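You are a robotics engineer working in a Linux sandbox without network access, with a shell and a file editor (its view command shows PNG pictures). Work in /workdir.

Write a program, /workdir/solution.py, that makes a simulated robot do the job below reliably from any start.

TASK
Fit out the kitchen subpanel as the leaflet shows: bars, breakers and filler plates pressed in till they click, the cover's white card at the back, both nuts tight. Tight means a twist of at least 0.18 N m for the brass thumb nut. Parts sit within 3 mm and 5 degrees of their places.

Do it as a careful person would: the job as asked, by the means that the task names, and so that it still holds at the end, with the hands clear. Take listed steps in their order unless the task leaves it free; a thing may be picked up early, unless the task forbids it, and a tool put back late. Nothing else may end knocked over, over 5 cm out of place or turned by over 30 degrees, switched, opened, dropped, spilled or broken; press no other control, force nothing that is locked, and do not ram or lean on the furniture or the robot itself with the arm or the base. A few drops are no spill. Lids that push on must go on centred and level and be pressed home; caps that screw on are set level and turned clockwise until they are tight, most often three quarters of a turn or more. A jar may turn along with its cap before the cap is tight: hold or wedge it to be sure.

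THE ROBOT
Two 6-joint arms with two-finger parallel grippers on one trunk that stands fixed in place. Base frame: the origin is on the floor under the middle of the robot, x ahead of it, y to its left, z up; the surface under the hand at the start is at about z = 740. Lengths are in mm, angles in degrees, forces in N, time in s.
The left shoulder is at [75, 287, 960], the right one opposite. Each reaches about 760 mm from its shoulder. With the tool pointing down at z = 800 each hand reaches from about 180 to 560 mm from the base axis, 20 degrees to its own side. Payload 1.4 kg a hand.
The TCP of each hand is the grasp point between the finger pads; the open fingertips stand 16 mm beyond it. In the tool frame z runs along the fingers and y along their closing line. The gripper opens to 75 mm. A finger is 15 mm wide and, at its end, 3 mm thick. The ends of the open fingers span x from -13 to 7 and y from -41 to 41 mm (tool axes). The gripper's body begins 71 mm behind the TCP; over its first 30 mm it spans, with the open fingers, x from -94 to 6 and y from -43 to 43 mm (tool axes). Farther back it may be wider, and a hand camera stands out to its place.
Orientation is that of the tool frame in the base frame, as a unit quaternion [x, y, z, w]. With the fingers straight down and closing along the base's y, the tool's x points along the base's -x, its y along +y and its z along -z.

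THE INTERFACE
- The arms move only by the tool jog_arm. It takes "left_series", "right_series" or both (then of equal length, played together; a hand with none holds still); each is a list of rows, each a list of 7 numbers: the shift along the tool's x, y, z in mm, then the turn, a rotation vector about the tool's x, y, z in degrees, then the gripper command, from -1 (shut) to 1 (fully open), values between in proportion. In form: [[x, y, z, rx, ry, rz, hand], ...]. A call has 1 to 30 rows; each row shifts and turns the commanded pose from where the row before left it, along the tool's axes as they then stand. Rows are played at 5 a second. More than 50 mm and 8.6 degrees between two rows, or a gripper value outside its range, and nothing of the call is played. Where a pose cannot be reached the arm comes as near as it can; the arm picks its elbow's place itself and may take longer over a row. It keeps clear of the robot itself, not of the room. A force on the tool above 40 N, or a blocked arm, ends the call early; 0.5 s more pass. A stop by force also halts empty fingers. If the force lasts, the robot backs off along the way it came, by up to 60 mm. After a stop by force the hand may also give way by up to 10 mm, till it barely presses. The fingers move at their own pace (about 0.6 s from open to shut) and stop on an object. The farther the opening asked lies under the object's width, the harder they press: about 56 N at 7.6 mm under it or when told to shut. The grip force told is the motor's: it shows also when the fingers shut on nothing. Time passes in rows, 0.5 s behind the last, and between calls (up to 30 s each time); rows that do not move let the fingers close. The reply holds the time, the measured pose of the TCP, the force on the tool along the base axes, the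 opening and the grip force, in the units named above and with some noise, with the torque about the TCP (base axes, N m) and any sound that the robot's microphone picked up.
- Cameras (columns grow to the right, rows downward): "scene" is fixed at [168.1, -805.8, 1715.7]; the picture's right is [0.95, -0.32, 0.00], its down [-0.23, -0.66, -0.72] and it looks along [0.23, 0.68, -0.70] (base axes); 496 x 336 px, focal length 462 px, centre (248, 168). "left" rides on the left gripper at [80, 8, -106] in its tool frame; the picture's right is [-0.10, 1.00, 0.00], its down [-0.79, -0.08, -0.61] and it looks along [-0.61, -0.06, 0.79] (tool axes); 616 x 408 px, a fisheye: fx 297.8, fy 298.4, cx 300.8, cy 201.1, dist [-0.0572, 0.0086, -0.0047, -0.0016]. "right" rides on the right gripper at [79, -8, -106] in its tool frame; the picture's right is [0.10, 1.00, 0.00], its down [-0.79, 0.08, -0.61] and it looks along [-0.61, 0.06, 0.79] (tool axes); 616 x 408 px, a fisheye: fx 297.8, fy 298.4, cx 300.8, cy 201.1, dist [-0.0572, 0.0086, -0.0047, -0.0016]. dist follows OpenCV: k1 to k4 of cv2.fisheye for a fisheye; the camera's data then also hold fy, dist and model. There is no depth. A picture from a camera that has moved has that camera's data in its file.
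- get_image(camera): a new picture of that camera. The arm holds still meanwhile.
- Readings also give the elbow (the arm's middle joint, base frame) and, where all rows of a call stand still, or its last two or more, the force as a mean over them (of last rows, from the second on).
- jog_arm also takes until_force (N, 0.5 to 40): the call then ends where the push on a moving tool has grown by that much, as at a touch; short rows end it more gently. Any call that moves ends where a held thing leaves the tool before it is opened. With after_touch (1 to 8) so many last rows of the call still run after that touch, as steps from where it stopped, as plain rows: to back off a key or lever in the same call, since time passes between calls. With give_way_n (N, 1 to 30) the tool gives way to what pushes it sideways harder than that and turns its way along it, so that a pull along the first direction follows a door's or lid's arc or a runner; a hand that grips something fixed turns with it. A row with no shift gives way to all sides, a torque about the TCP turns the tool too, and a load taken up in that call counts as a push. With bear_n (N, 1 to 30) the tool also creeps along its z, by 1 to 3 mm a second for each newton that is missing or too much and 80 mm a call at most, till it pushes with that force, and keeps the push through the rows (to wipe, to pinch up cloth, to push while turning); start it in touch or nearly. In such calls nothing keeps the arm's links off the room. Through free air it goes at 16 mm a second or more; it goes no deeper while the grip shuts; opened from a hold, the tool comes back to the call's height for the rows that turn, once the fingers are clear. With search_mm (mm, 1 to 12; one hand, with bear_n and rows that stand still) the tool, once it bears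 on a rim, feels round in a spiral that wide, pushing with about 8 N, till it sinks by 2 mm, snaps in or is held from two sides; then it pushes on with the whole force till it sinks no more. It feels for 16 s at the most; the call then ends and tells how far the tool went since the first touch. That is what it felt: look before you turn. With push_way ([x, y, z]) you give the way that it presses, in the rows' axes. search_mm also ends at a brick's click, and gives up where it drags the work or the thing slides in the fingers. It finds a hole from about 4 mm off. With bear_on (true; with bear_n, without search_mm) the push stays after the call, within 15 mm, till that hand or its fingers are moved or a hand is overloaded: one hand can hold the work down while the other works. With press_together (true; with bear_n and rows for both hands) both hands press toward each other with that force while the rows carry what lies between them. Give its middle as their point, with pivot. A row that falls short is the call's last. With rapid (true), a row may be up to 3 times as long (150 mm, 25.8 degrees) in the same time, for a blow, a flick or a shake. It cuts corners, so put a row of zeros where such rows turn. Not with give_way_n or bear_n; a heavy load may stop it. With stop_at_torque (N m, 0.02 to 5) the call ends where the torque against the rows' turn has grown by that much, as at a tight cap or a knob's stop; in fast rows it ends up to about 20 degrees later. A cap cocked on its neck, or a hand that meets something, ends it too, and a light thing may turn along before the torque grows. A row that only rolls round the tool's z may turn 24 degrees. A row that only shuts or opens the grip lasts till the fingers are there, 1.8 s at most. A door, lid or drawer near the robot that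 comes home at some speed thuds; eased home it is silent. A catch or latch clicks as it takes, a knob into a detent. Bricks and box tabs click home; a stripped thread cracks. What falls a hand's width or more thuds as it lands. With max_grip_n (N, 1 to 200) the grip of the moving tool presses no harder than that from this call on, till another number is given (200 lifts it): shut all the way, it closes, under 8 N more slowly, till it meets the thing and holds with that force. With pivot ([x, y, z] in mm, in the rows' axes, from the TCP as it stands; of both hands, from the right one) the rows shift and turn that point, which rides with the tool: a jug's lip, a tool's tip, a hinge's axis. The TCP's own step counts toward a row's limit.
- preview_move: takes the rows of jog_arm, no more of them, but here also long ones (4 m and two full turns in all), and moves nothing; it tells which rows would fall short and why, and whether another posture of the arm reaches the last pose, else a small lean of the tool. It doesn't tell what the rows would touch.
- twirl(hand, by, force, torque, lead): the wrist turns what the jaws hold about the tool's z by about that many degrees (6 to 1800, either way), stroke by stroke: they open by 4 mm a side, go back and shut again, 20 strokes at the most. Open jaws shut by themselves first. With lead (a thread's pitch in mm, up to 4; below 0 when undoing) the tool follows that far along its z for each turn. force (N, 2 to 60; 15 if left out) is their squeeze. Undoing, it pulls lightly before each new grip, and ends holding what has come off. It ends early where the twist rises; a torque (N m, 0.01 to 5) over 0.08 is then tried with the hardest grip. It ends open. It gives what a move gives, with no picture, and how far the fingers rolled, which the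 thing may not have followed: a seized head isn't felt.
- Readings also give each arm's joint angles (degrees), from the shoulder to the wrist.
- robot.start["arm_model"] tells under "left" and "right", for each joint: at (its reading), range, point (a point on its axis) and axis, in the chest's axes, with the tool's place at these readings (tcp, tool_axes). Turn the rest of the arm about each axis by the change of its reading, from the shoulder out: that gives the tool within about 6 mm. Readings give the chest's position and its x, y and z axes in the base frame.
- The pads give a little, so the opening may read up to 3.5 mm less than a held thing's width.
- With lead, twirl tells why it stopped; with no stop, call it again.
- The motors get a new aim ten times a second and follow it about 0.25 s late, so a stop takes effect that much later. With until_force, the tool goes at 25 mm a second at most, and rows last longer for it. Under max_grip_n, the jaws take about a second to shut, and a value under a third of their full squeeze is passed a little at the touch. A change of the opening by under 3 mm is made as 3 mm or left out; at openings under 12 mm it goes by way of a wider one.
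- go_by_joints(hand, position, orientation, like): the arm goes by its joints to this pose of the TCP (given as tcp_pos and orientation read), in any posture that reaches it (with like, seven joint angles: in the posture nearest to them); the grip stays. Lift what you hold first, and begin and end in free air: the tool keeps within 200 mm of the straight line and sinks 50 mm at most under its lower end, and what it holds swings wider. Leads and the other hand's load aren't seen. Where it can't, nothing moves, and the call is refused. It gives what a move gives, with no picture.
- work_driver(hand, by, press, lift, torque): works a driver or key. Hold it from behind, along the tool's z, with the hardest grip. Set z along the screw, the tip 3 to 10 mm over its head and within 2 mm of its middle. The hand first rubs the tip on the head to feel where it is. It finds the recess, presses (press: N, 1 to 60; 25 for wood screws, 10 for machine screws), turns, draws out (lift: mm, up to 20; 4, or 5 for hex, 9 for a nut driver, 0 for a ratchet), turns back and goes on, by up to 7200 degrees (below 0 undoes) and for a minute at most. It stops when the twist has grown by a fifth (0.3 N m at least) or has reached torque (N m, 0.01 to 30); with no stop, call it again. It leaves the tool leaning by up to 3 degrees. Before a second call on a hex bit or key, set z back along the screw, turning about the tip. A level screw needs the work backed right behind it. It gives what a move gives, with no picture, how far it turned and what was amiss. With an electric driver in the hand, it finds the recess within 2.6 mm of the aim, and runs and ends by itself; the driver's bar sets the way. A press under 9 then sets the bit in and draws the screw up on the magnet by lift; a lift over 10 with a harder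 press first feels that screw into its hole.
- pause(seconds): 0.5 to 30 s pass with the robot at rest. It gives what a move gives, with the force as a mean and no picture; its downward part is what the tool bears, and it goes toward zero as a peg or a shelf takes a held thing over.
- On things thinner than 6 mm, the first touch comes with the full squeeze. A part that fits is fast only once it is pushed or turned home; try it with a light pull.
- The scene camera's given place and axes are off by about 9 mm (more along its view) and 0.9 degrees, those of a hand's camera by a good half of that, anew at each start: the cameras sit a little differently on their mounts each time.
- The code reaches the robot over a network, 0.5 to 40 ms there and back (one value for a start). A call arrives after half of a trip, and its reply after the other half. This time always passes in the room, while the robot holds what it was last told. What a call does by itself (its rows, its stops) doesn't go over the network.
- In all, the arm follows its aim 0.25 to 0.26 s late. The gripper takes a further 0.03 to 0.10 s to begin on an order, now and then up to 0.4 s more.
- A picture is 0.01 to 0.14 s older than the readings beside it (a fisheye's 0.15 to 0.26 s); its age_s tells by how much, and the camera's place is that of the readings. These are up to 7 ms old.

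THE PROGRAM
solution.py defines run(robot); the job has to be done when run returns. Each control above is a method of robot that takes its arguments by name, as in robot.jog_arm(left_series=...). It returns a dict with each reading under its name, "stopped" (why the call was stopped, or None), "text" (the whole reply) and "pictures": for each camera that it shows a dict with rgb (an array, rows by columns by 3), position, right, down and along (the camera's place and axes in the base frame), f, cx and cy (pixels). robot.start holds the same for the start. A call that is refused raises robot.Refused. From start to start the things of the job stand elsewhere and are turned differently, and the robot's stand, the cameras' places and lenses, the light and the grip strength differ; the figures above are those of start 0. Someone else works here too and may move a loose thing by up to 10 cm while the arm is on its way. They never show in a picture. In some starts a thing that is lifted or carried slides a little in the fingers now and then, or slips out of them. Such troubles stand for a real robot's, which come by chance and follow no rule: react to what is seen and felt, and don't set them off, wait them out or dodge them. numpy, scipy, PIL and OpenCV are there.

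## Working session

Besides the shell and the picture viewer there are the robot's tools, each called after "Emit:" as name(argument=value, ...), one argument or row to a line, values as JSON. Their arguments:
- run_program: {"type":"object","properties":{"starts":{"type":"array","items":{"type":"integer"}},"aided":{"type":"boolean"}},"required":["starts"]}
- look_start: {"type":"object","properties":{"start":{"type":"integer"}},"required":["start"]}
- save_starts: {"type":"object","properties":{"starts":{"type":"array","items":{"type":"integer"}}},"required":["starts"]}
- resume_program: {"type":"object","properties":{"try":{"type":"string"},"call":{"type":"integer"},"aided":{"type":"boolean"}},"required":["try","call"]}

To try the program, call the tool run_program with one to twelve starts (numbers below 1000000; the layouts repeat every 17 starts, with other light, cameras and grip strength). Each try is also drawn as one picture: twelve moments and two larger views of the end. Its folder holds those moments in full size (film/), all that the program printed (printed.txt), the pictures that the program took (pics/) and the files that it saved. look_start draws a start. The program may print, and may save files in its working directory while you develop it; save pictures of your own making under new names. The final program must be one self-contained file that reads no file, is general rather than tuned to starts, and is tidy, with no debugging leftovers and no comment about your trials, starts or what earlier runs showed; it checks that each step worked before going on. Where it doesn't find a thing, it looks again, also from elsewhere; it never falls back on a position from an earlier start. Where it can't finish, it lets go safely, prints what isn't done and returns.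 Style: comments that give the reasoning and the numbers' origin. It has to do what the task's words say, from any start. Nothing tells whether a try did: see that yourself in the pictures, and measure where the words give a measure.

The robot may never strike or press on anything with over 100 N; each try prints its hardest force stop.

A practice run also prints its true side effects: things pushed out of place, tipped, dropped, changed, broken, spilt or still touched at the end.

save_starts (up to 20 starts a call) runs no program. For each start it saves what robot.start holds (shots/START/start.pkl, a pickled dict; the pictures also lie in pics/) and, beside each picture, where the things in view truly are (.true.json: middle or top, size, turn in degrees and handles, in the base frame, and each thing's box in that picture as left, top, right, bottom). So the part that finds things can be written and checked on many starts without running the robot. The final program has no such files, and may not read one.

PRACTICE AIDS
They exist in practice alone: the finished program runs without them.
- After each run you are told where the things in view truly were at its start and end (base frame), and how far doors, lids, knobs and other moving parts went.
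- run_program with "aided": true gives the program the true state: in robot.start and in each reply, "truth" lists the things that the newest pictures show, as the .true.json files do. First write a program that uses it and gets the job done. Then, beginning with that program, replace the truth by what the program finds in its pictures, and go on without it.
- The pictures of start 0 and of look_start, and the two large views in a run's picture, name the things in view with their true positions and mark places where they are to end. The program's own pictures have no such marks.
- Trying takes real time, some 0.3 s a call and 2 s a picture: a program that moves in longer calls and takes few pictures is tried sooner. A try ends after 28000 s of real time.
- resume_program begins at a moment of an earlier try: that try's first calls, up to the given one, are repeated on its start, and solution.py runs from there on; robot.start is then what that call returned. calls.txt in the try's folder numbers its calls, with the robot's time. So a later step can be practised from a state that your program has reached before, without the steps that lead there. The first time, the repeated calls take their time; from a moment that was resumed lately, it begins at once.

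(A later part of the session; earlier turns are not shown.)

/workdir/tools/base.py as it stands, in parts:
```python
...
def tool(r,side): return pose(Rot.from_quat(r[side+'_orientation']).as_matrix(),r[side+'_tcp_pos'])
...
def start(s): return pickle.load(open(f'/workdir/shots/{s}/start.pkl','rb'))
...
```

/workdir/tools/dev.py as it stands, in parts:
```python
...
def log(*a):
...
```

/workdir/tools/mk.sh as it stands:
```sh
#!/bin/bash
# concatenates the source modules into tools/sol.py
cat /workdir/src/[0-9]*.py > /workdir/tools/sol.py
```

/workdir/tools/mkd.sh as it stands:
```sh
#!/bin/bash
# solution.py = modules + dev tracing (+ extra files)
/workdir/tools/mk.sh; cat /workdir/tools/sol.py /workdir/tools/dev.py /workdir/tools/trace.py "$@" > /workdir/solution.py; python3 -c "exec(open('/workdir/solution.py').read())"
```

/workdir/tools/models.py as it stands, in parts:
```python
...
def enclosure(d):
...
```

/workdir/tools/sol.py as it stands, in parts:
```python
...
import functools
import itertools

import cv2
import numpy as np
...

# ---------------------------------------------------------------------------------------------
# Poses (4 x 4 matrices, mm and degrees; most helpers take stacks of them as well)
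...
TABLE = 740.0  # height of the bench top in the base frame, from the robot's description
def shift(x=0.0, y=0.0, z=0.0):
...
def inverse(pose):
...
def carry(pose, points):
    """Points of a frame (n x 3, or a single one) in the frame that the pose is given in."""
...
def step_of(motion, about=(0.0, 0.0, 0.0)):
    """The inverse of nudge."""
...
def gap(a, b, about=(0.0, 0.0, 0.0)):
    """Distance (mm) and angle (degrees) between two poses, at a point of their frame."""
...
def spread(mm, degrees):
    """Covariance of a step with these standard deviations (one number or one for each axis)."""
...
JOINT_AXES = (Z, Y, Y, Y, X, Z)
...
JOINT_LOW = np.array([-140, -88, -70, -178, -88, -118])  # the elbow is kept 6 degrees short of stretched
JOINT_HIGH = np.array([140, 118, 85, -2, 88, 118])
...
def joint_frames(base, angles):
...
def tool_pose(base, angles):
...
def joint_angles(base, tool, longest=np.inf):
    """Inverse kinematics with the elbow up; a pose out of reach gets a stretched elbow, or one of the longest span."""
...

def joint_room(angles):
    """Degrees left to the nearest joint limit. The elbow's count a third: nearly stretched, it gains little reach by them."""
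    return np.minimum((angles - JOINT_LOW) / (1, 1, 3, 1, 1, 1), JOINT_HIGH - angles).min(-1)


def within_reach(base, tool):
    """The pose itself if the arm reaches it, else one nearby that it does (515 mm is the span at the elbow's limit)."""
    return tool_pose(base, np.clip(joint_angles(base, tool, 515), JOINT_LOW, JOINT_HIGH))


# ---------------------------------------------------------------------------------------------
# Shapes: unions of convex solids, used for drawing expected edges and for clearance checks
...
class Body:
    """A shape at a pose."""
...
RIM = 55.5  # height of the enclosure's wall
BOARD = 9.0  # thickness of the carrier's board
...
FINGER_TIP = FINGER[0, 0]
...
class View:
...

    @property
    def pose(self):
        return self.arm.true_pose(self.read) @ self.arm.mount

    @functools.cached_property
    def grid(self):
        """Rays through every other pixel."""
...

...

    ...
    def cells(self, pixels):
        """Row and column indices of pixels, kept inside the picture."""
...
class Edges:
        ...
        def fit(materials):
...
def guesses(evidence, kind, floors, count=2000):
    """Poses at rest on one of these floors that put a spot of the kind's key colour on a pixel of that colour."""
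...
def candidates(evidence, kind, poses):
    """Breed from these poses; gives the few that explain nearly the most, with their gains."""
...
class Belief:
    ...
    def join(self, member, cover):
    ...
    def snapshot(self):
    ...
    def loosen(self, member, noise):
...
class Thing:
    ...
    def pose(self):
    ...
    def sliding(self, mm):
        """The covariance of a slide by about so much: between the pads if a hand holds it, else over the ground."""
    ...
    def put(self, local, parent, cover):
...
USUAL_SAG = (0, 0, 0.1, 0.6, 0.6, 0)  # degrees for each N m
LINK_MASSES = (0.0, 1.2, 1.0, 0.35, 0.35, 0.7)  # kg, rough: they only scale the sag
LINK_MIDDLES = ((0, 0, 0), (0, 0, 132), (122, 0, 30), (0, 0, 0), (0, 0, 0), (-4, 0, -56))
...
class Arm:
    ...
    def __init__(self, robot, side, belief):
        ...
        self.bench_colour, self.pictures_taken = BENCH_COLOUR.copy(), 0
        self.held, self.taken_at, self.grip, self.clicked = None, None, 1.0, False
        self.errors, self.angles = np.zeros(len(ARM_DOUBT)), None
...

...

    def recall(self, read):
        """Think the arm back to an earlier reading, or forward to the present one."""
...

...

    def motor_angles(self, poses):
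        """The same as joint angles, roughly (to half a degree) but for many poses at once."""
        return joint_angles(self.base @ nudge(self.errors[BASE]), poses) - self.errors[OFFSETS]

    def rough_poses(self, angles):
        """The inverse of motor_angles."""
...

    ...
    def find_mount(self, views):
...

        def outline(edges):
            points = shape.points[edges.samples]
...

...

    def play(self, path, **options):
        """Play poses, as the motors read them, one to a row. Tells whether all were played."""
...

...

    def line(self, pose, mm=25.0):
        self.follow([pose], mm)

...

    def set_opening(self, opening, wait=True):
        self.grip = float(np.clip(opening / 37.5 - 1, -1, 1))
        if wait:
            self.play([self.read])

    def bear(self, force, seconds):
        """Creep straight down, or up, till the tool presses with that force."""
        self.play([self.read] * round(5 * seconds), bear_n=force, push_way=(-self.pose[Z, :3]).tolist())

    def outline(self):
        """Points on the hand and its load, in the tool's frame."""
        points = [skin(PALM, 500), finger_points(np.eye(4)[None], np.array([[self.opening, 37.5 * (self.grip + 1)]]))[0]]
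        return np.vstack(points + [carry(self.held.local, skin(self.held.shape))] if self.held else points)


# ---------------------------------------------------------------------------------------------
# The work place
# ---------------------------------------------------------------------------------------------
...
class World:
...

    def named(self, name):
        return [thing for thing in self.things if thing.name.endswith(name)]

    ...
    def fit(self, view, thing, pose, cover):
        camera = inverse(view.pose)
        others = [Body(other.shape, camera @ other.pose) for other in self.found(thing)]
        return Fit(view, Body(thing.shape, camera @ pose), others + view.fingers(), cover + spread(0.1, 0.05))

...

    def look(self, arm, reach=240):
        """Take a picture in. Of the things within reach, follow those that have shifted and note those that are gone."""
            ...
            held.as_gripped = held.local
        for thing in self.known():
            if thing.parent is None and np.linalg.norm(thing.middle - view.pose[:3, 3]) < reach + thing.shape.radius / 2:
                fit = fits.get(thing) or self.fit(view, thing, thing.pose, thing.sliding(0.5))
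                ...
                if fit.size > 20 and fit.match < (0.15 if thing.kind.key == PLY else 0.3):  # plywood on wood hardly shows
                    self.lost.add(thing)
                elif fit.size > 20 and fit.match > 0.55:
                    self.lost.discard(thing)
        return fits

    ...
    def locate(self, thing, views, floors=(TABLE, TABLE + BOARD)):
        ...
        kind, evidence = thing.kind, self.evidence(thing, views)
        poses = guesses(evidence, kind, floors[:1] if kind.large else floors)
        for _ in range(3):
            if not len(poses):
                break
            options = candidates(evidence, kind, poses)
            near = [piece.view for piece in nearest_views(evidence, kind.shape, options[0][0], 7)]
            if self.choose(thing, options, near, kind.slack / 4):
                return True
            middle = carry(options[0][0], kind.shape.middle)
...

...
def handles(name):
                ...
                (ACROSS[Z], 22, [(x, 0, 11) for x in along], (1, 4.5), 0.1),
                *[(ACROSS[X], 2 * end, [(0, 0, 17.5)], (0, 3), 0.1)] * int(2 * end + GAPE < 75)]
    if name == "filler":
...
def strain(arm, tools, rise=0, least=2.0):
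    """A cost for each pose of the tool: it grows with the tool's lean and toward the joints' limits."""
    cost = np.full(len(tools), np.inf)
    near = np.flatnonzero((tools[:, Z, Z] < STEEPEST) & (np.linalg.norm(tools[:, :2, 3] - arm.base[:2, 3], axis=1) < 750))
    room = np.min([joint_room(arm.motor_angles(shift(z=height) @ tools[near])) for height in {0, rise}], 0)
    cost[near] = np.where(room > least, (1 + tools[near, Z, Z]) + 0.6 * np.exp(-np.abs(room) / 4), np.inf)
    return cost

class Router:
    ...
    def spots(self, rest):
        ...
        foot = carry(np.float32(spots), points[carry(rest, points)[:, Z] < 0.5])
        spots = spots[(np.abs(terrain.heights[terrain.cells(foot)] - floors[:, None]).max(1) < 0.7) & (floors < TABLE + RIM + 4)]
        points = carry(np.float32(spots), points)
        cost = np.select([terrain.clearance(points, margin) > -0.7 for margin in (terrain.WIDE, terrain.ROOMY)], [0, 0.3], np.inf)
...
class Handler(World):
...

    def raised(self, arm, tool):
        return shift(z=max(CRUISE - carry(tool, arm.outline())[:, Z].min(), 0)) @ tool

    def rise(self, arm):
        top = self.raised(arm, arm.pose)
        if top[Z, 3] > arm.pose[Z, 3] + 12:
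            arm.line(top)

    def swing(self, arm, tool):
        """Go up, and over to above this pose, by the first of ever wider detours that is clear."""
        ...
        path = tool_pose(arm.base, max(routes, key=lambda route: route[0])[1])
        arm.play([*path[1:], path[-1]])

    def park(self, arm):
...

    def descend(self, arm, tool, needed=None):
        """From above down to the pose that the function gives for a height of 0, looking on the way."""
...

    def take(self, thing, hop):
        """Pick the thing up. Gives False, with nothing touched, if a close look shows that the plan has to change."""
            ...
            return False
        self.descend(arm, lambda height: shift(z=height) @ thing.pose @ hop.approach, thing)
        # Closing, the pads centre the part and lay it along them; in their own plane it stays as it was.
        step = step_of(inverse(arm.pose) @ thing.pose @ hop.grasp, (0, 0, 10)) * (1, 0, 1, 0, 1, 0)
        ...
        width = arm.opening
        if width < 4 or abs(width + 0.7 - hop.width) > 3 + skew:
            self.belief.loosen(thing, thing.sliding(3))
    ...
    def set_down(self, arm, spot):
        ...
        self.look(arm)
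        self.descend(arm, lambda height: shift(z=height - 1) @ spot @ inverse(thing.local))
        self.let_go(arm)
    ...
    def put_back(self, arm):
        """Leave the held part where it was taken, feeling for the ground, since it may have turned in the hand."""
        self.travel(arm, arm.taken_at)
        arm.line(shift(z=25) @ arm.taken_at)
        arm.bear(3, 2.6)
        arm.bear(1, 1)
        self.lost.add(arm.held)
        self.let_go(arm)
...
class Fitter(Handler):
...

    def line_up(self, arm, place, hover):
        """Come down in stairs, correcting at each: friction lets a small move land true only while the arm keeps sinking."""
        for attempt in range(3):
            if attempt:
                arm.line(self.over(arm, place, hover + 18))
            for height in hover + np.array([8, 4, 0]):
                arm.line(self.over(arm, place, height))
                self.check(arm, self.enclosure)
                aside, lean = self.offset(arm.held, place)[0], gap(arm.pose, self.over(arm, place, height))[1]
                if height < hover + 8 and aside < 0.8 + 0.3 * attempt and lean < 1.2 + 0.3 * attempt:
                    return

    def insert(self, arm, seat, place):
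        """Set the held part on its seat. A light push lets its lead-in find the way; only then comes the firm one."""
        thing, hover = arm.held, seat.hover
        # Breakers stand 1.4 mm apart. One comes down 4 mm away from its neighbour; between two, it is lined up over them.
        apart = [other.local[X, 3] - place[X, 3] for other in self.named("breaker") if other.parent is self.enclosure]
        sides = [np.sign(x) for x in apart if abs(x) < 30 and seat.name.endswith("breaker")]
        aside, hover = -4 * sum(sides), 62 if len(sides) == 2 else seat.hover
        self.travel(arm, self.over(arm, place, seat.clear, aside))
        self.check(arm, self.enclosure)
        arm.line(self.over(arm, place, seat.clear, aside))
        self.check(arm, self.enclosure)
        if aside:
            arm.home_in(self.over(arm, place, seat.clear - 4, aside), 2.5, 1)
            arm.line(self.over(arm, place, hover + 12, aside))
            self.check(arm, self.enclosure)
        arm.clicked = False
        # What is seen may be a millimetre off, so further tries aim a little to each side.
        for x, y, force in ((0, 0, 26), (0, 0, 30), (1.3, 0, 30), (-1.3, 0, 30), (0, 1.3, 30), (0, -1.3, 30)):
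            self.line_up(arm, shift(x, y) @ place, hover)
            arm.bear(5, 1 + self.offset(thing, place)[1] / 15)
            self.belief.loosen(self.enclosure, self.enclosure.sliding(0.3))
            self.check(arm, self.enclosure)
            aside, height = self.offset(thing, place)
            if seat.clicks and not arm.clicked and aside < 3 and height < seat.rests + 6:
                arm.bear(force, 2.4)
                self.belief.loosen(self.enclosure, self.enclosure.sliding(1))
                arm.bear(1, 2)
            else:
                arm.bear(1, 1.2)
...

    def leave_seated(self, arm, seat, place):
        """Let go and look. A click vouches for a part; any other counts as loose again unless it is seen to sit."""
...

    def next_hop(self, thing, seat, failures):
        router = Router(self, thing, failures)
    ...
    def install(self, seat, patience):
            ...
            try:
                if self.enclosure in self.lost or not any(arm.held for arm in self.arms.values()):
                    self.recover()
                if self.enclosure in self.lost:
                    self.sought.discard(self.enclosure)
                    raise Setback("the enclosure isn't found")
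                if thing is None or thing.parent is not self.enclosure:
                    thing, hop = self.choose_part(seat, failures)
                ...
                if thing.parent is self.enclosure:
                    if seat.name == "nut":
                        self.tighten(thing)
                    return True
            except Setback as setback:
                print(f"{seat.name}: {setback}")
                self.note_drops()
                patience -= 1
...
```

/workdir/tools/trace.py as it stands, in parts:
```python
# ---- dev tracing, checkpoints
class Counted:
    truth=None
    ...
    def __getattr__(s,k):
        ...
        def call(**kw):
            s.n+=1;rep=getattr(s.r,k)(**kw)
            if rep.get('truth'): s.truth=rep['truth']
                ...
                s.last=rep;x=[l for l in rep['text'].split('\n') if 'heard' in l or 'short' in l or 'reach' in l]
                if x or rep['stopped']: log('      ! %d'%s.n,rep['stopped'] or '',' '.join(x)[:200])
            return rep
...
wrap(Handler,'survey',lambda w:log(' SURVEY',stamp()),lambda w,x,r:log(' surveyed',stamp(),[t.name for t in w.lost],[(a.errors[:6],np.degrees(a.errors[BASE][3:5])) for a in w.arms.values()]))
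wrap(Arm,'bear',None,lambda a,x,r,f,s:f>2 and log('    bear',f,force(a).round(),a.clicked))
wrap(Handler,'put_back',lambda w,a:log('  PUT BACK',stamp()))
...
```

View /workdir/v/m.png

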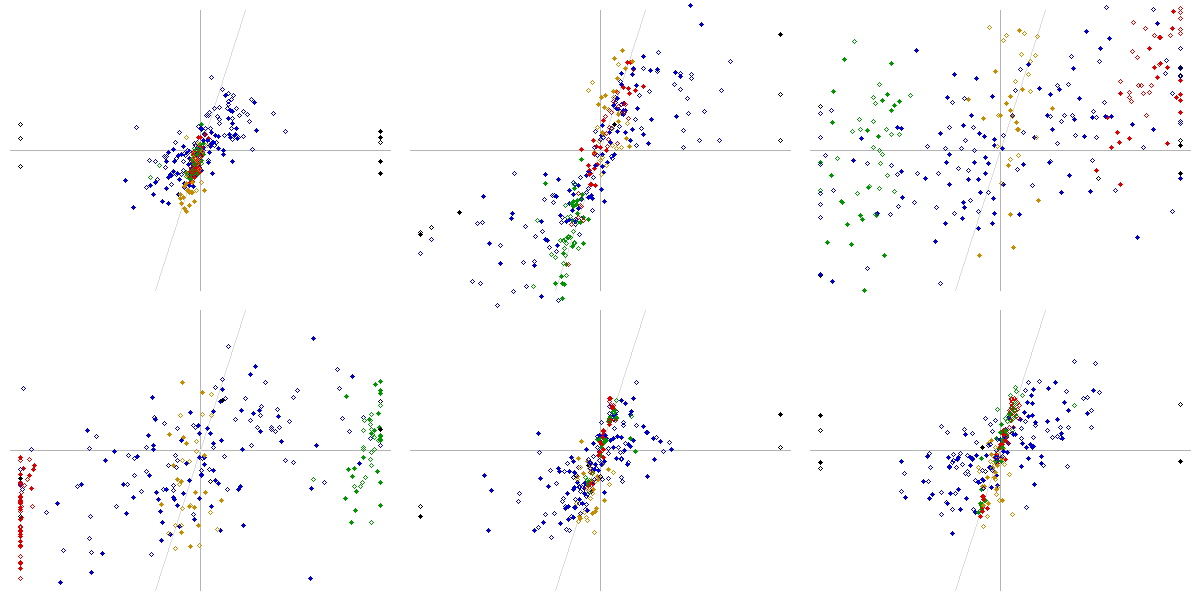

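```bash
cd /workdir; cat > tools/ed.py <<'EOF'
# tiny edit helper: ed(file).rep(old,new).between(start,end,new).save()
class ed:
    def __init__(s,n):
        import glob;s.p=glob.glob('/workdir/src/%s*.py'%n)[0] if n[0].isdigit() else '/workdir/tools/'+n;s.t=open(s.p).read()
    def rep(s,a,b,n=1):
        assert s.t.count(a)>=1 and (n==0 or s.t.count(a)==n),(s.t.count(a),a);s.t=s.t.replace(a,b);return s
    def between(s,a,b,new):
        i=s.t.index(a);j=s.t.index(b,i+1) if b else len(s.t);s.t=s.t[:i]+new+s.t[j:];return s
    def save(s): open(s.p,'w').write(s.t)
EOF
python3 - <<'EOF'
import sys;sys.path.insert(0,'/workdir/tools')
from ed import ed
ed('10').between('def joint_room(angles):','# ------','''def joint_room(angles):
    """Degrees left to the nearest joint limit. The elbow's count a third: nearly stretched, it gains little reach by them."""
    return np.minimum((angles - JOINT_LOW) / (1, 1, 3, 1, 1, 1), JOINT_HIGH - angles).min(-1)


def within_reach(base, tool, longest=515):
    """The pose itself if the arm reaches it, else one nearby that it does (515 mm is the span at the elbow's limit)."""
    return tool_pose(base, np.clip(joint_angles(base, tool, longest), JOINT_LOW, JOINT_HIGH))


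''').save()

ed('60').rep('''LINK_MASSES = (''','''STIFFNESS = np.array([80, 80, 80, 10, 10, 10])  # of the joints, N m a radian: their torque over their lag when pressing
LINK_MASSES = (''').between('    def play(self, path','    def line(self','''    def play(self, path, start=None, may_stop=False, **options):
        """Play poses, as the motors read them, one to a row. Tells whether all were played."""
        path = [self.read if start is None else start, *path]
        path[1:] = [pose for a, b in zip(path, path[1:]) for pose in between(a, b, 48, 8.4)]  # the limits of a row
        steps = [step_of(inverse(a) @ b) for a, b in zip(path, path[1:])]
        rows = [[*step[:3].tolist(), *np.degrees(step[3:]).tolist(), self.grip] for step in steps]
        self.aim = path[-1]
        for first in range(0, len(rows), 30):
            try:
                reply = self.robot.jog_arm(**{self.side + "_series": rows[first:first + 30]}, **options)
            except self.robot.Refused as refusal:
                raise Setback(f"a move was refused: {refusal}") from None
            self.take_reading(reply)
            for sound in re.findall(r"\\b(snap|pop)\\b", reply["text"]):  # a part snaps in, and pops when pulled out
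                self.clicked = sound == "snap"
            if self.held and self.opening < 4:
                raise Setback(f"the {self.held.name} slipped out of the fingers")
            if reply["stopped"]:
                self.aim = self.read
                if may_stop:
                    return False
                raise Setback(reply["stopped"])
        return True

    def follow(self, poses, mm=25.0, **options):
        """Move the tool through these true poses, straight from one to the next, and let it come to rest."""
        reads = [self.reading_for(pose) for a, b in zip([self.pose, *poses], poses) for pose in between(a, b, mm, 7.6)]
        return self.play(reads + reads[-1:] * 2, **options)

''').between('    def set_opening(self','    def outline','''    def set_opening(self, opening, wait=True):
        self.grip = float(np.clip(opening / 37.5 - 1, -1, 1))
        if wait and not self.play([self.read], may_stop=True):  # a jolt as a part is freed may halt the fingers
            self.play([self.read])

    def press(self, force):
        """Push straight down on what the last move has brought the tool to bear on, then take all load off.

        The joints are springs, so each is asked to go as much farther as its share of the push will bend it back.
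        """
        frames = joint_frames(self.base, self.angles)
        levers = np.array([np.cross(frame[:3, axis], self.read[:3, 3] - frame[:3, 3])[Z] for frame, axis in zip(frames, JOINT_AXES)])
        forces = np.r_[np.linspace(5, force, 7), 3 * [force], np.linspace(force, 0, 5), 0] if force else np.zeros(2)
        angles = np.clip(self.angles - np.degrees(np.outer(forces, levers / 1000 / STIFFNESS)), JOINT_LOW - 3, JOINT_HIGH)
        self.play(tool_pose(self.base, angles), self.aim, may_stop=True)

''').rep("self.held, self.taken_at, self.grip, self.clicked = None, None, 1.0, False","self.held, self.taken_at, self.aim, self.grip, self.clicked = None, None, None, 1.0, False").rep('''    def rough_poses(self''','''    def drawn_in(self, pose):
        """The pose, or one up to a centimetre nearer if the elbow would be nearly stretched, which makes it sluggish."""
        return self.rough_poses(np.clip(self.motor_angles(pose, 504), JOINT_LOW + 1, JOINT_HIGH - 1))

    def rough_poses(self''').rep('def motor_angles(self, poses):','def motor_angles(self, poses, longest=np.inf):').rep("self.errors[BASE]), poses) -","self.errors[BASE]), poses, longest) -").save()
ed('10').rep("import itertools\n","import itertools\nimport re\n").rep("def within_reach(base, tool, longest=515):","def within_reach(base, tool):").rep("joint_angles(base, tool, longest), JOINT_LOW","joint_angles(base, tool, 515), JOINT_LOW").save()

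ed('70').rep('''    def named(self, name):''','''    @property
    def panel(self):
        """What the subpanel is known by: the enclosure, until the cover hides it."""
        return self.enclosure.root

    def named(self, name):''').rep('''        others = [Body(other.shape, camera @ other.pose) for other in self.found(thing)]
''','''        others = [Body(other.shape, camera @ other.pose) for other in self.known(thing)
                  if other.root not in self.lost or other.root is thing.root]
''').between('    def look(self, arm','        for thing in self.known():\n            if thing.parent is None and np','''    def glance(self, arm):
        """Take a picture in. Gives the things' fits, and whether those at rest match on the whole."""
        view, held = arm.picture(), arm.held
        self.view = view
        self.take_bearings(view)
        if held:
            # Every picture shows a held part from the same side and so has the same small bias, which must not add up.
            if held.as_gripped is not None:
                held.put(held.as_gripped, arm, held.sliding(0.9))
            if self.follow(held):
                held.as_gripped = None
        fits = self.take_in(view)
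        if held and held.as_gripped is None:
            held.as_gripped = held.local
        return fits, sum(fit.size * (fit.match - 0.33) for thing, fit in fits.items() if thing not in (held, self.carrier)) > -5

    def look(self, arm, reach=280):
        """Look; of the things within reach, follow those that have shifted and note those that are gone."""
        before = self.belief.snapshot()
        fits, matches = self.glance(arm)
        if not matches:  # the arm may still have been moving, or be farther off than was thought
            self.belief.restore(before)
            arm.play([arm.read] * 2)
            arm.doubt_more()
            fits = self.glance(arm)[0]
        view = self.view
''').rep('''        poses = guesses(evidence, kind, floors[:1] if kind.large else floors)
''','''        if kind.large:
            floors = [TABLE + RIM * (self.enclosure.parent is thing)]
        poses = guesses(evidence, kind, floors)
''').rep('''            options = candidates(evidence, kind, poses)
            near =''','''            options = candidates(evidence, kind, poses)
            if kind.large and thing.local is not None:  # it looks much alike after a half turn, which nobody gives it
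                options = [(pose if pose[:3, X] @ thing.pose[:3, X] > 0 else pose @ kind.turns[0], gain) for pose, gain in options]
            near =''').save()
ed('60').rep('''    def recall(self, read):''','''    def doubt_more(self):
        noise = np.zeros(len(self.errors))
        noise[LOOSE] = 0.5**2
        self.belief.loosen(self, np.diag(noise))

    def recall(self, read):''').save()

ed('80').rep('''    room = np.min([joint_room(arm.motor_angles(shift(z=height) @ tools[near])) for height in {0, rise}], 0)
    cost[near] = np.where(room > least, (1 + tools[near, Z, Z]) + 0.6 * np.exp(-np.abs(room) / 4), np.inf)
''','''    angles = np.array([arm.motor_angles(shift(z=height) @ tools[near]) for height in {0, rise}])
    room, bend = joint_room(angles).min(0), angles[..., 2].min(0) - JOINT_LOW[2]
    cost[near] = np.where(room > least, 1 + tools[near, Z, Z] + 0.6 * np.exp(-np.abs(room) / 4) + 1.5 * np.exp(-((bend / 13) ** 2)), np.inf)
''').rep("A cost for each pose of the tool: it grows with the tool's lean and toward the joints' limits.","A cost for each pose of the tool: it grows with the tool's lean, toward the joints' limits, and as the elbow stretches.").rep('''*[(ACROSS[X], 2 * end, [(0, 0, 17.5)], (0, 3), 0.1)]''','''*[(ACROSS[X], 2 * end, [(0, 0, 17.5)], (0, 3), 0.1)]''').rep('''        spots = spots[(np.abs(terrain.heights[terrain.cells(foot)] - floors[:, None]).max(1) < 0.7) & (floors < TABLE + RIM + 4)]
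''','''        highest = TABLE + (RIM + 4 if rest[Z, Z] > 0.9 else BOARD + 1)  # what lies on its side might roll off the cover
        spots = spots[(np.abs(terrain.heights[terrain.cells(foot)] - floors[:, None]).max(1) < 0.7) & (floors < highest)]
''').save()

ed('85').between('    def raised(self','    def swing(self','''    def raised(self, arm, tool):
        return arm.drawn_in(shift(z=max(CRUISE - carry(tool, arm.outline())[:, Z].min(), 0)) @ tool)

    def rise(self, arm):
        top = self.raised(arm, arm.pose)
        if top[Z, 3] > arm.pose[Z, 3] + 12:
            arm.follow([shift(z=0.4 * (top - arm.pose)[Z, 3]) @ arm.pose, top])

''').rep("        arm.play([*path[1:], path[-1]])\n","        arm.play([*path[1:], *4 * [path[-1]]])  # pictures are a quarter second old, so the arm has to come to rest\n"
).between('    def descend(self','    def take(self','''    def descend(self, arm, tool, clear, needed=None):
        """Down to the pose that the function gives for a height of 0; the aim is mended while the hand is still clear."""
        for height in clear + np.array([8, 4, 0]):
            arm.line(tool(height))
            self.check(arm, needed)
            if np.linalg.norm((arm.pose - tool(0))[:2, 3]) < 3:
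                break
        arm.follow([tool(height - 6), tool(5)])
        arm.line(tool(0))
        if arm.home_in(tool(0), 1.6, 2) > 5:
            raise Setback("the hand didn't get down")

''').rep('''        self.descend(arm, lambda height: shift(z=height) @ thing.pose @ hop.approach, thing)
''','''        depth = carry(thing.pose, thing.shape.corners)[:, Z].max() - carry(thing.pose @ hop.approach, (0, 0, FINGER_TIP))[Z]
        self.descend(arm, lambda height: shift(z=height) @ thing.pose @ hop.approach, depth + 6, thing)
''').rep("abs(width + 0.7 - hop.width) > 3 + skew","abs(width + 0.3 - hop.width) > 3.5 + skew"
).rep("self.descend(arm, lambda height: shift(z=height - 1) @ spot @ inverse(thing.local))","self.descend(arm, lambda height: shift(z=height - 1) @ spot @ inverse(thing.local), 16)"
).rep('''        arm.line(shift(z=25) @ arm.taken_at)
        arm.bear(3, 2.6)
        arm.bear(1, 1)
''','''        arm.follow([shift(z=25) @ arm.taken_at, shift(z=-4) @ arm.taken_at], 8)
        arm.press(0)
''').rep('"""Leave the held part where it was taken, feeling for the ground, since it may have turned in the hand."""','"""Leave the held part where it was taken. It may have turned in the hand, so it is looked for afterwards."""').save()

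ed('90').between('    def line_up(self','    def leave_seated','''    def line_up(self, arm, place, hover):
        """Come down in stairs, correcting at each: friction lets a small move land true only while the arm keeps sinking."""
        for slack in np.linspace(1.2, 2, 9):
            if self.offset(arm.held, place)[1] < hover + 1:
                arm.line(self.over(arm, place, hover + 22))
            arm.line(self.over(arm, place, np.clip(self.offset(arm.held, place)[1] - 4, hover - 1, hover + 8)))
            self.check(arm, self.panel)
            aside, height = self.offset(arm.held, place)
            if height < hover + 8 and max(aside, gap(arm.pose, self.over(arm, place, 0))[1]) < slack:
                return

    def insert(self, arm, seat, place):
        """Set the held part on its seat. A light push lets its lead-in find the way; only then comes the firm one."""
        thing = arm.held
        # Breakers stand 1.4 mm apart. One comes down 4 mm away from its neighbour; between two, it is lined up over them.
        apart = [other.local[X, 3] - place[X, 3] for other in self.named("breaker") if other.parent is self.enclosure]
        sides = [np.sign(x) for x in apart if abs(x) < 30 and seat.name.endswith("breaker")]
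        aside, hover = -4 * sum(sides), 62 if len(sides) == 2 else seat.hover
        self.travel(arm, self.over(arm, place, seat.clear, aside))
        self.check(arm, self.panel)
        arm.line(self.over(arm, place, seat.clear, aside))
        self.check(arm, self.panel)
        if aside:
            arm.follow([self.over(arm, place, height, aside) for height in (seat.clear - 8, hover + 14)])
            self.check(arm, self.panel)
        arm.clicked = False
        # What is seen may be a millimetre off, so further tries aim a little to each side.
        for x, y in ((0, 0), (0, 0), (1.3, 0), (-1.3, 0), (0, 1.3), (0, -1.3)):
            aim = shift(x, y) @ place
            self.line_up(arm, aim, hover)
            # The arm yields a mm to 0.4 N, so an aim 10 mm too deep makes the light push.
            arm.follow([self.over(arm, aim, height) for height in (self.offset(thing, aim)[1] - 4, seat.rests - 10)], 5)
            self.belief.loosen(self.panel, self.panel.sliding(0.3))
            self.check(arm, self.panel)
            aside, height = self.offset(thing, place)
            caught = aside < 3 and height < seat.rests + (6 if seat.clicks else 4)
            for force in (24, 31):  # push fits take 5 to 25 N, and the joints' friction takes some more
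                arm.press(force if caught and seat.clicks and not arm.clicked else 0)
                if arm.clicked if seat.clicks else caught:
                    self.leave_seated(arm, seat, place)
                    return True
            self.belief.loosen(self.panel, self.panel.sliding(0.7))
        return False

''').rep('''            self.lost.add(thing)
        return True

    def longest''','''            self.lost.add(thing)

    def longest''').between('        self.check(arm, self.enclosure)\n        self.descend(arm, lambda height: tools','    def next_hop','''        self.check(arm, self.panel)
        self.descend(arm, lambda height: tools(height)[0], 20, self.panel)
        stops = 0
        for _ in range(4 + 480 // len(stroke)):  # ten turns; six bring it down
            arm.set_opening(0)
            if abs(arm.opening - 24.7) > 3:
                arm.set_opening(25 + GAPE)
                raise Setback("the fingers didn't close on the nut as expected")
            stops = 0 if arm.follow(tools()[1:], may_stop=True, stop_at_torque=0.3) else stops + 1
            arm.set_opening(25 + GAPE)
            reached = np.argmin([gap(arm.pose, tool)[1] for tool in tools()])
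            nut.local = shift(z=-min(7.5 * reached / 360, max(nut.local[Z, 3] - COVER_TOP, 0))) @ nut.local
            self.belief.loosen(nut, spread([0, 0, 0.3], 0))
            self.belief.loosen(self.panel, self.panel.sliding(0.5))
            self.check(arm, self.panel)
            # Friction in the joints may end one stroke early, but not the next one too, right at its start.
            if stops > 1 and reached < 6 and nut.local[Z, 3] < COVER_TOP + 2:
                return
            arm.follow(tools()[reached::-1])
            arm.home_in(tools()[0], 2, 1)
        raise Setback("the nut doesn't get tight")

''').rep('''                if self.enclosure in self.lost or not any(arm.held for arm in self.arms.values()):
                    self.recover()
                if self.enclosure in self.lost:
                    self.sought.discard(self.enclosure)
                    raise Setback("the enclosure isn't found")
''','''                if self.panel in self.lost or not any(arm.held for arm in self.arms.values()):
                    self.recover()
                if self.panel in self.lost:
                    self.sought.discard(self.panel)
                    patience -= 3
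                    raise Setback("the subpanel isn't found")
''').rep('''                    if seat.name == "nut":
                        self.tighten(thing)
''','''                    if seat.name == "nut":
                        self.tighten(thing)
                    if thing is self.cover:
                        thing.hand_over(None, 0)
                        self.enclosure.hand_over(thing, 0)
''').save()

ed('trace.py').rep("wrap(Arm,'bear',None,lambda a,x,r,f,s:f>2 and log('    bear',f,force(a).round(),a.clicked))","wrap(Arm,'press',lambda a,f:a.read,lambda a,x,r,f:f>2 and log('    press',f,force(a).round(),a.clicked,(a.read-x)[:3,3]))\nwrap(Arm,'doubt_more',lambda a:log('    RETAKE',stamp()))"
).rep("            s.n+=1;rep=","            if s.n>CAP: raise SystemExit('dev cap')\n            s.n+=1;rep=").rep("class Counted:","CAP=1250\nclass Counted:").rep("rep['stopped'] or '',' '.join(x)[:200])","(rep['stopped'] or '')[:90],' '.join(x)[:160])").save()
EOF
grep -n "self.enclosure" src/8*.py src/90*.py | cut -c1-150; tools/mkd.sh
```

```text
src/85_handle.py:76:            if self.enclosure.local is None:
src/85_handle.py:79:                if thing in self.lost and self.enclosure.local is not None:
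src/90_job.py:32:        off = carry(inverse(self.enclosure.pose) @ thing.pose, thing.shape.middle) - carry(place, thing.shape.middle)
src/90_job.py:37:        return self.enclosure.pose @ shift(aside, 0, height) @ place @ inverse(arm.held.local)
src/90_job.py:46:                self.check(arm, self.enclosure)
src/90_job.py:55:        apart = [other.local[X, 3] - place[X, 3] for other in self.named("breaker") if other.parent is self.enclosure]
src/90_job.py:59:        self.check(arm, self.enclosure)
src/90_job.py:61:        self.check(arm, self.enclosure)
src/90_job.py:65:            self.check(arm, self.enclosure)
src/90_job.py:71:            self.belief.loosen(self.enclosure, self.enclosure.sliding(0.3))
src/90_job.py:72:            self.check(arm, self.enclosure)
src/90_job.py:76:                self.belief.loosen(self.enclosure, self.enclosure.sliding(1))
src/90_job.py:88:        self.let_go(arm, self.enclosure)
src/90_job.py:90:        thing.put(place, self.enclosure, spread(0.4, np.degrees(0.5 / thing.shape.radius)))
src/90_job.py:105:            free = terrain.crowding(self.enclosure.pose @ tools, np.full(len(yaws), 25.2), np.full(len(yaws), 25.2 + GAPE), 3) < np.
src/90_job.py:107:                fine = free & (strain(arm, self.enclosure.pose @ tools, NUT_RESTS, 2.5) < np.inf)
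src/90_job.py:120:            return list(self.enclosure.pose @ shift(z=lift + max(nut.local[Z, 3] - COVER_TOP, 0)) @ stroke)
src/90_job.py:125:        self.check(arm, self.enclosure)
src/90_job.py:126:        self.descend(arm, lambda height: tools(height)[0], self.enclosure)
src/90_job.py:138:            self.belief.loosen(self.enclosure, self.enclosure.sliding(0.5))
src/90_job.py:139:            self.check(arm, self.enclosure)
src/90_job.py:150:        hop = router.first_hop(self.enclosure.pose @ seat.pose @ thing.kind.sameness, seat.clear - 14)
src/90_job.py:164:            if not self.insert(arm, seat, min(places, key=lambda place: gap(self.enclosure.pose @ place, hop.target)[1])):
src/90_job.py:174:        for thing in held or sorted(loose, key=lambda thing: np.linalg.norm(thing.middle - self.enclosure.middle)):
src/90_job.py:191:                if self.enclosure in self.lost or not any(arm.held for arm in self.arms.values()):
src/90_job.py:193:                if self.enclosure in self.lost:
src/90_job.py:194:                    self.sought.discard(self.enclosure)
src/90_job.py:196:                if thing is None or thing.parent is not self.enclosure:
src/90_job.py:199:                if thing.parent is self.enclosure:
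src/90_job.py:230:        if self.enclosure in self.lost:
src/90_job.py:232:        outward = self.enclosure.middle - self.nearest_arm(self.enclosure.middle).base[:3, 3]
src/90_job.py:233:        steps = leaflet_steps(1 if outward[:2] @ self.enclosure.pose[:2, X] > 0 else -1)Traceback (most recent call last):
  File "<stdin>", line 3, in <module>
  File "/workdir/tools/ed.py", line 8, in between
    i=s.t.index(a);j=s.t.index(b,i+1) if b else len(s.t);s.t=s.t[:i]+new+s.t[j:];return s
                     ~~~~~~~~~^^^^^^^
ValueError: substring not found
```

```bash
cd /workdir && ls && wc -l src/*.py tools/*.py && cat tools/ed.py && cat tools/mk.sh tools/mkd.sh
```

```text
pics
runs
shots
solution.py
src
src_bak1
start0
tools
v
   151 src/10_geometry.py
    99 src/20_shapes.py
   114 src/30_models.py
   225 src/40_vision.py
   170 src/45_search.py
   128 src/50_belief.py
   202 src/60_arm.py
   240 src/70_world.py
   285 src/80_plan.py
   202 src/85_handle.py
   248 src/90_job.py
    12 tools/an.py
    40 tools/armfit.py
    34 tools/armfit2.py
    48 tools/ba.py
    66 tools/base.py
    15 tools/col0.py
    25 tools/col1.py
    26 tools/col2.py
    26 tools/crops.py
    21 tools/dev.py
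    23 tools/dev0.py
    81 tools/dev_old.py
     9 tools/ed.py
   101 tools/eng.py
    61 tools/finger.py
    49 tools/fit0.py
    22 tools/kin0.py
     7 tools/leaf.py
    56 tools/models.py
    12 tools/mont.py
    23 tools/rect.py
    17 tools/rp.py
  2064 tools/sol.py
    16 tools/sv.py
    18 tools/t1.py
     5 tools/t10.py
    18 tools/t11.py
    18 tools/t12.py
    27 tools/t13.py
    20 tools/t14.py
    14 tools/t15.py
    42 tools/t16.py
    24 tools/t17.py
    11 tools/t18.py
    15 tools/t19.py
     8 tools/t2.py
    40 tools/t20.py
    33 tools/t21.py
    11 tools/t22.py
     4 tools/t23.py
     7 tools/t24.py
    10 tools/t25.py
     6 tools/t26.py
    30 tools/t27.py
    15 tools/t3.py
    10 tools/t30.py
    21 tools/t31.py
    13 tools/t32.py
    10 tools/t33.py
     4 tools/t4.py
    19 tools/t5.py
    17 tools/t6.py
    11 tools/t7.py
    15 tools/t8.py
    34 tools/t9.py
   100 tools/trace.py
    40 tools/x1.py
    21 tools/x10.py
    24 tools/x11.py
    41 tools/x2.py
    31 tools/x3.py
    43 tools/x4.py
    18 tools/x5.py
    12 tools/x6.py
    22 tools/x7.py
    22 tools/x8.py
    11 tools/x9.py
  5833 total
# tiny edit helper: ed(file).rep(old,new).between(start,end,new).save()
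class ed:
    def __init__(s,n):
        import glob;s.p=glob.glob('/workdir/src/%s*.py'%n)[0] if n[0].isdigit() else '/workdir/tools/'+n;s.t=open(s.p).read()
    def rep(s,a,b,n=1):
        assert s.t.count(a)>=1 and (n==0 or s.t.count(a)==n),(s.t.count(a),a);s.t=s.t.replace(a,b);return s
    def between(s,a,b,new):
        i=s.t.index(a);j=s.t.index(b,i+1) if b else len(s.t);s.t=s.t[:i]+new+s.t[j:];return s
    def save(s): open(s.p,'w').write(s.t)
#!/bin/bash
# concatenates the source modules into tools/sol.py
cat /workdir/src/[0-9]*.py > /workdir/tools/sol.py
#!/bin/bash
# solution.py = modules + dev tracing (+ extra files)
/workdir/tools/mk.sh; cat /workdir/tools/sol.py /workdir/tools/dev.py /workdir/tools/trace.py "$@" > /workdir/solution.py; python3 -c "exec(open('/workdir/solution.py').read())"
```

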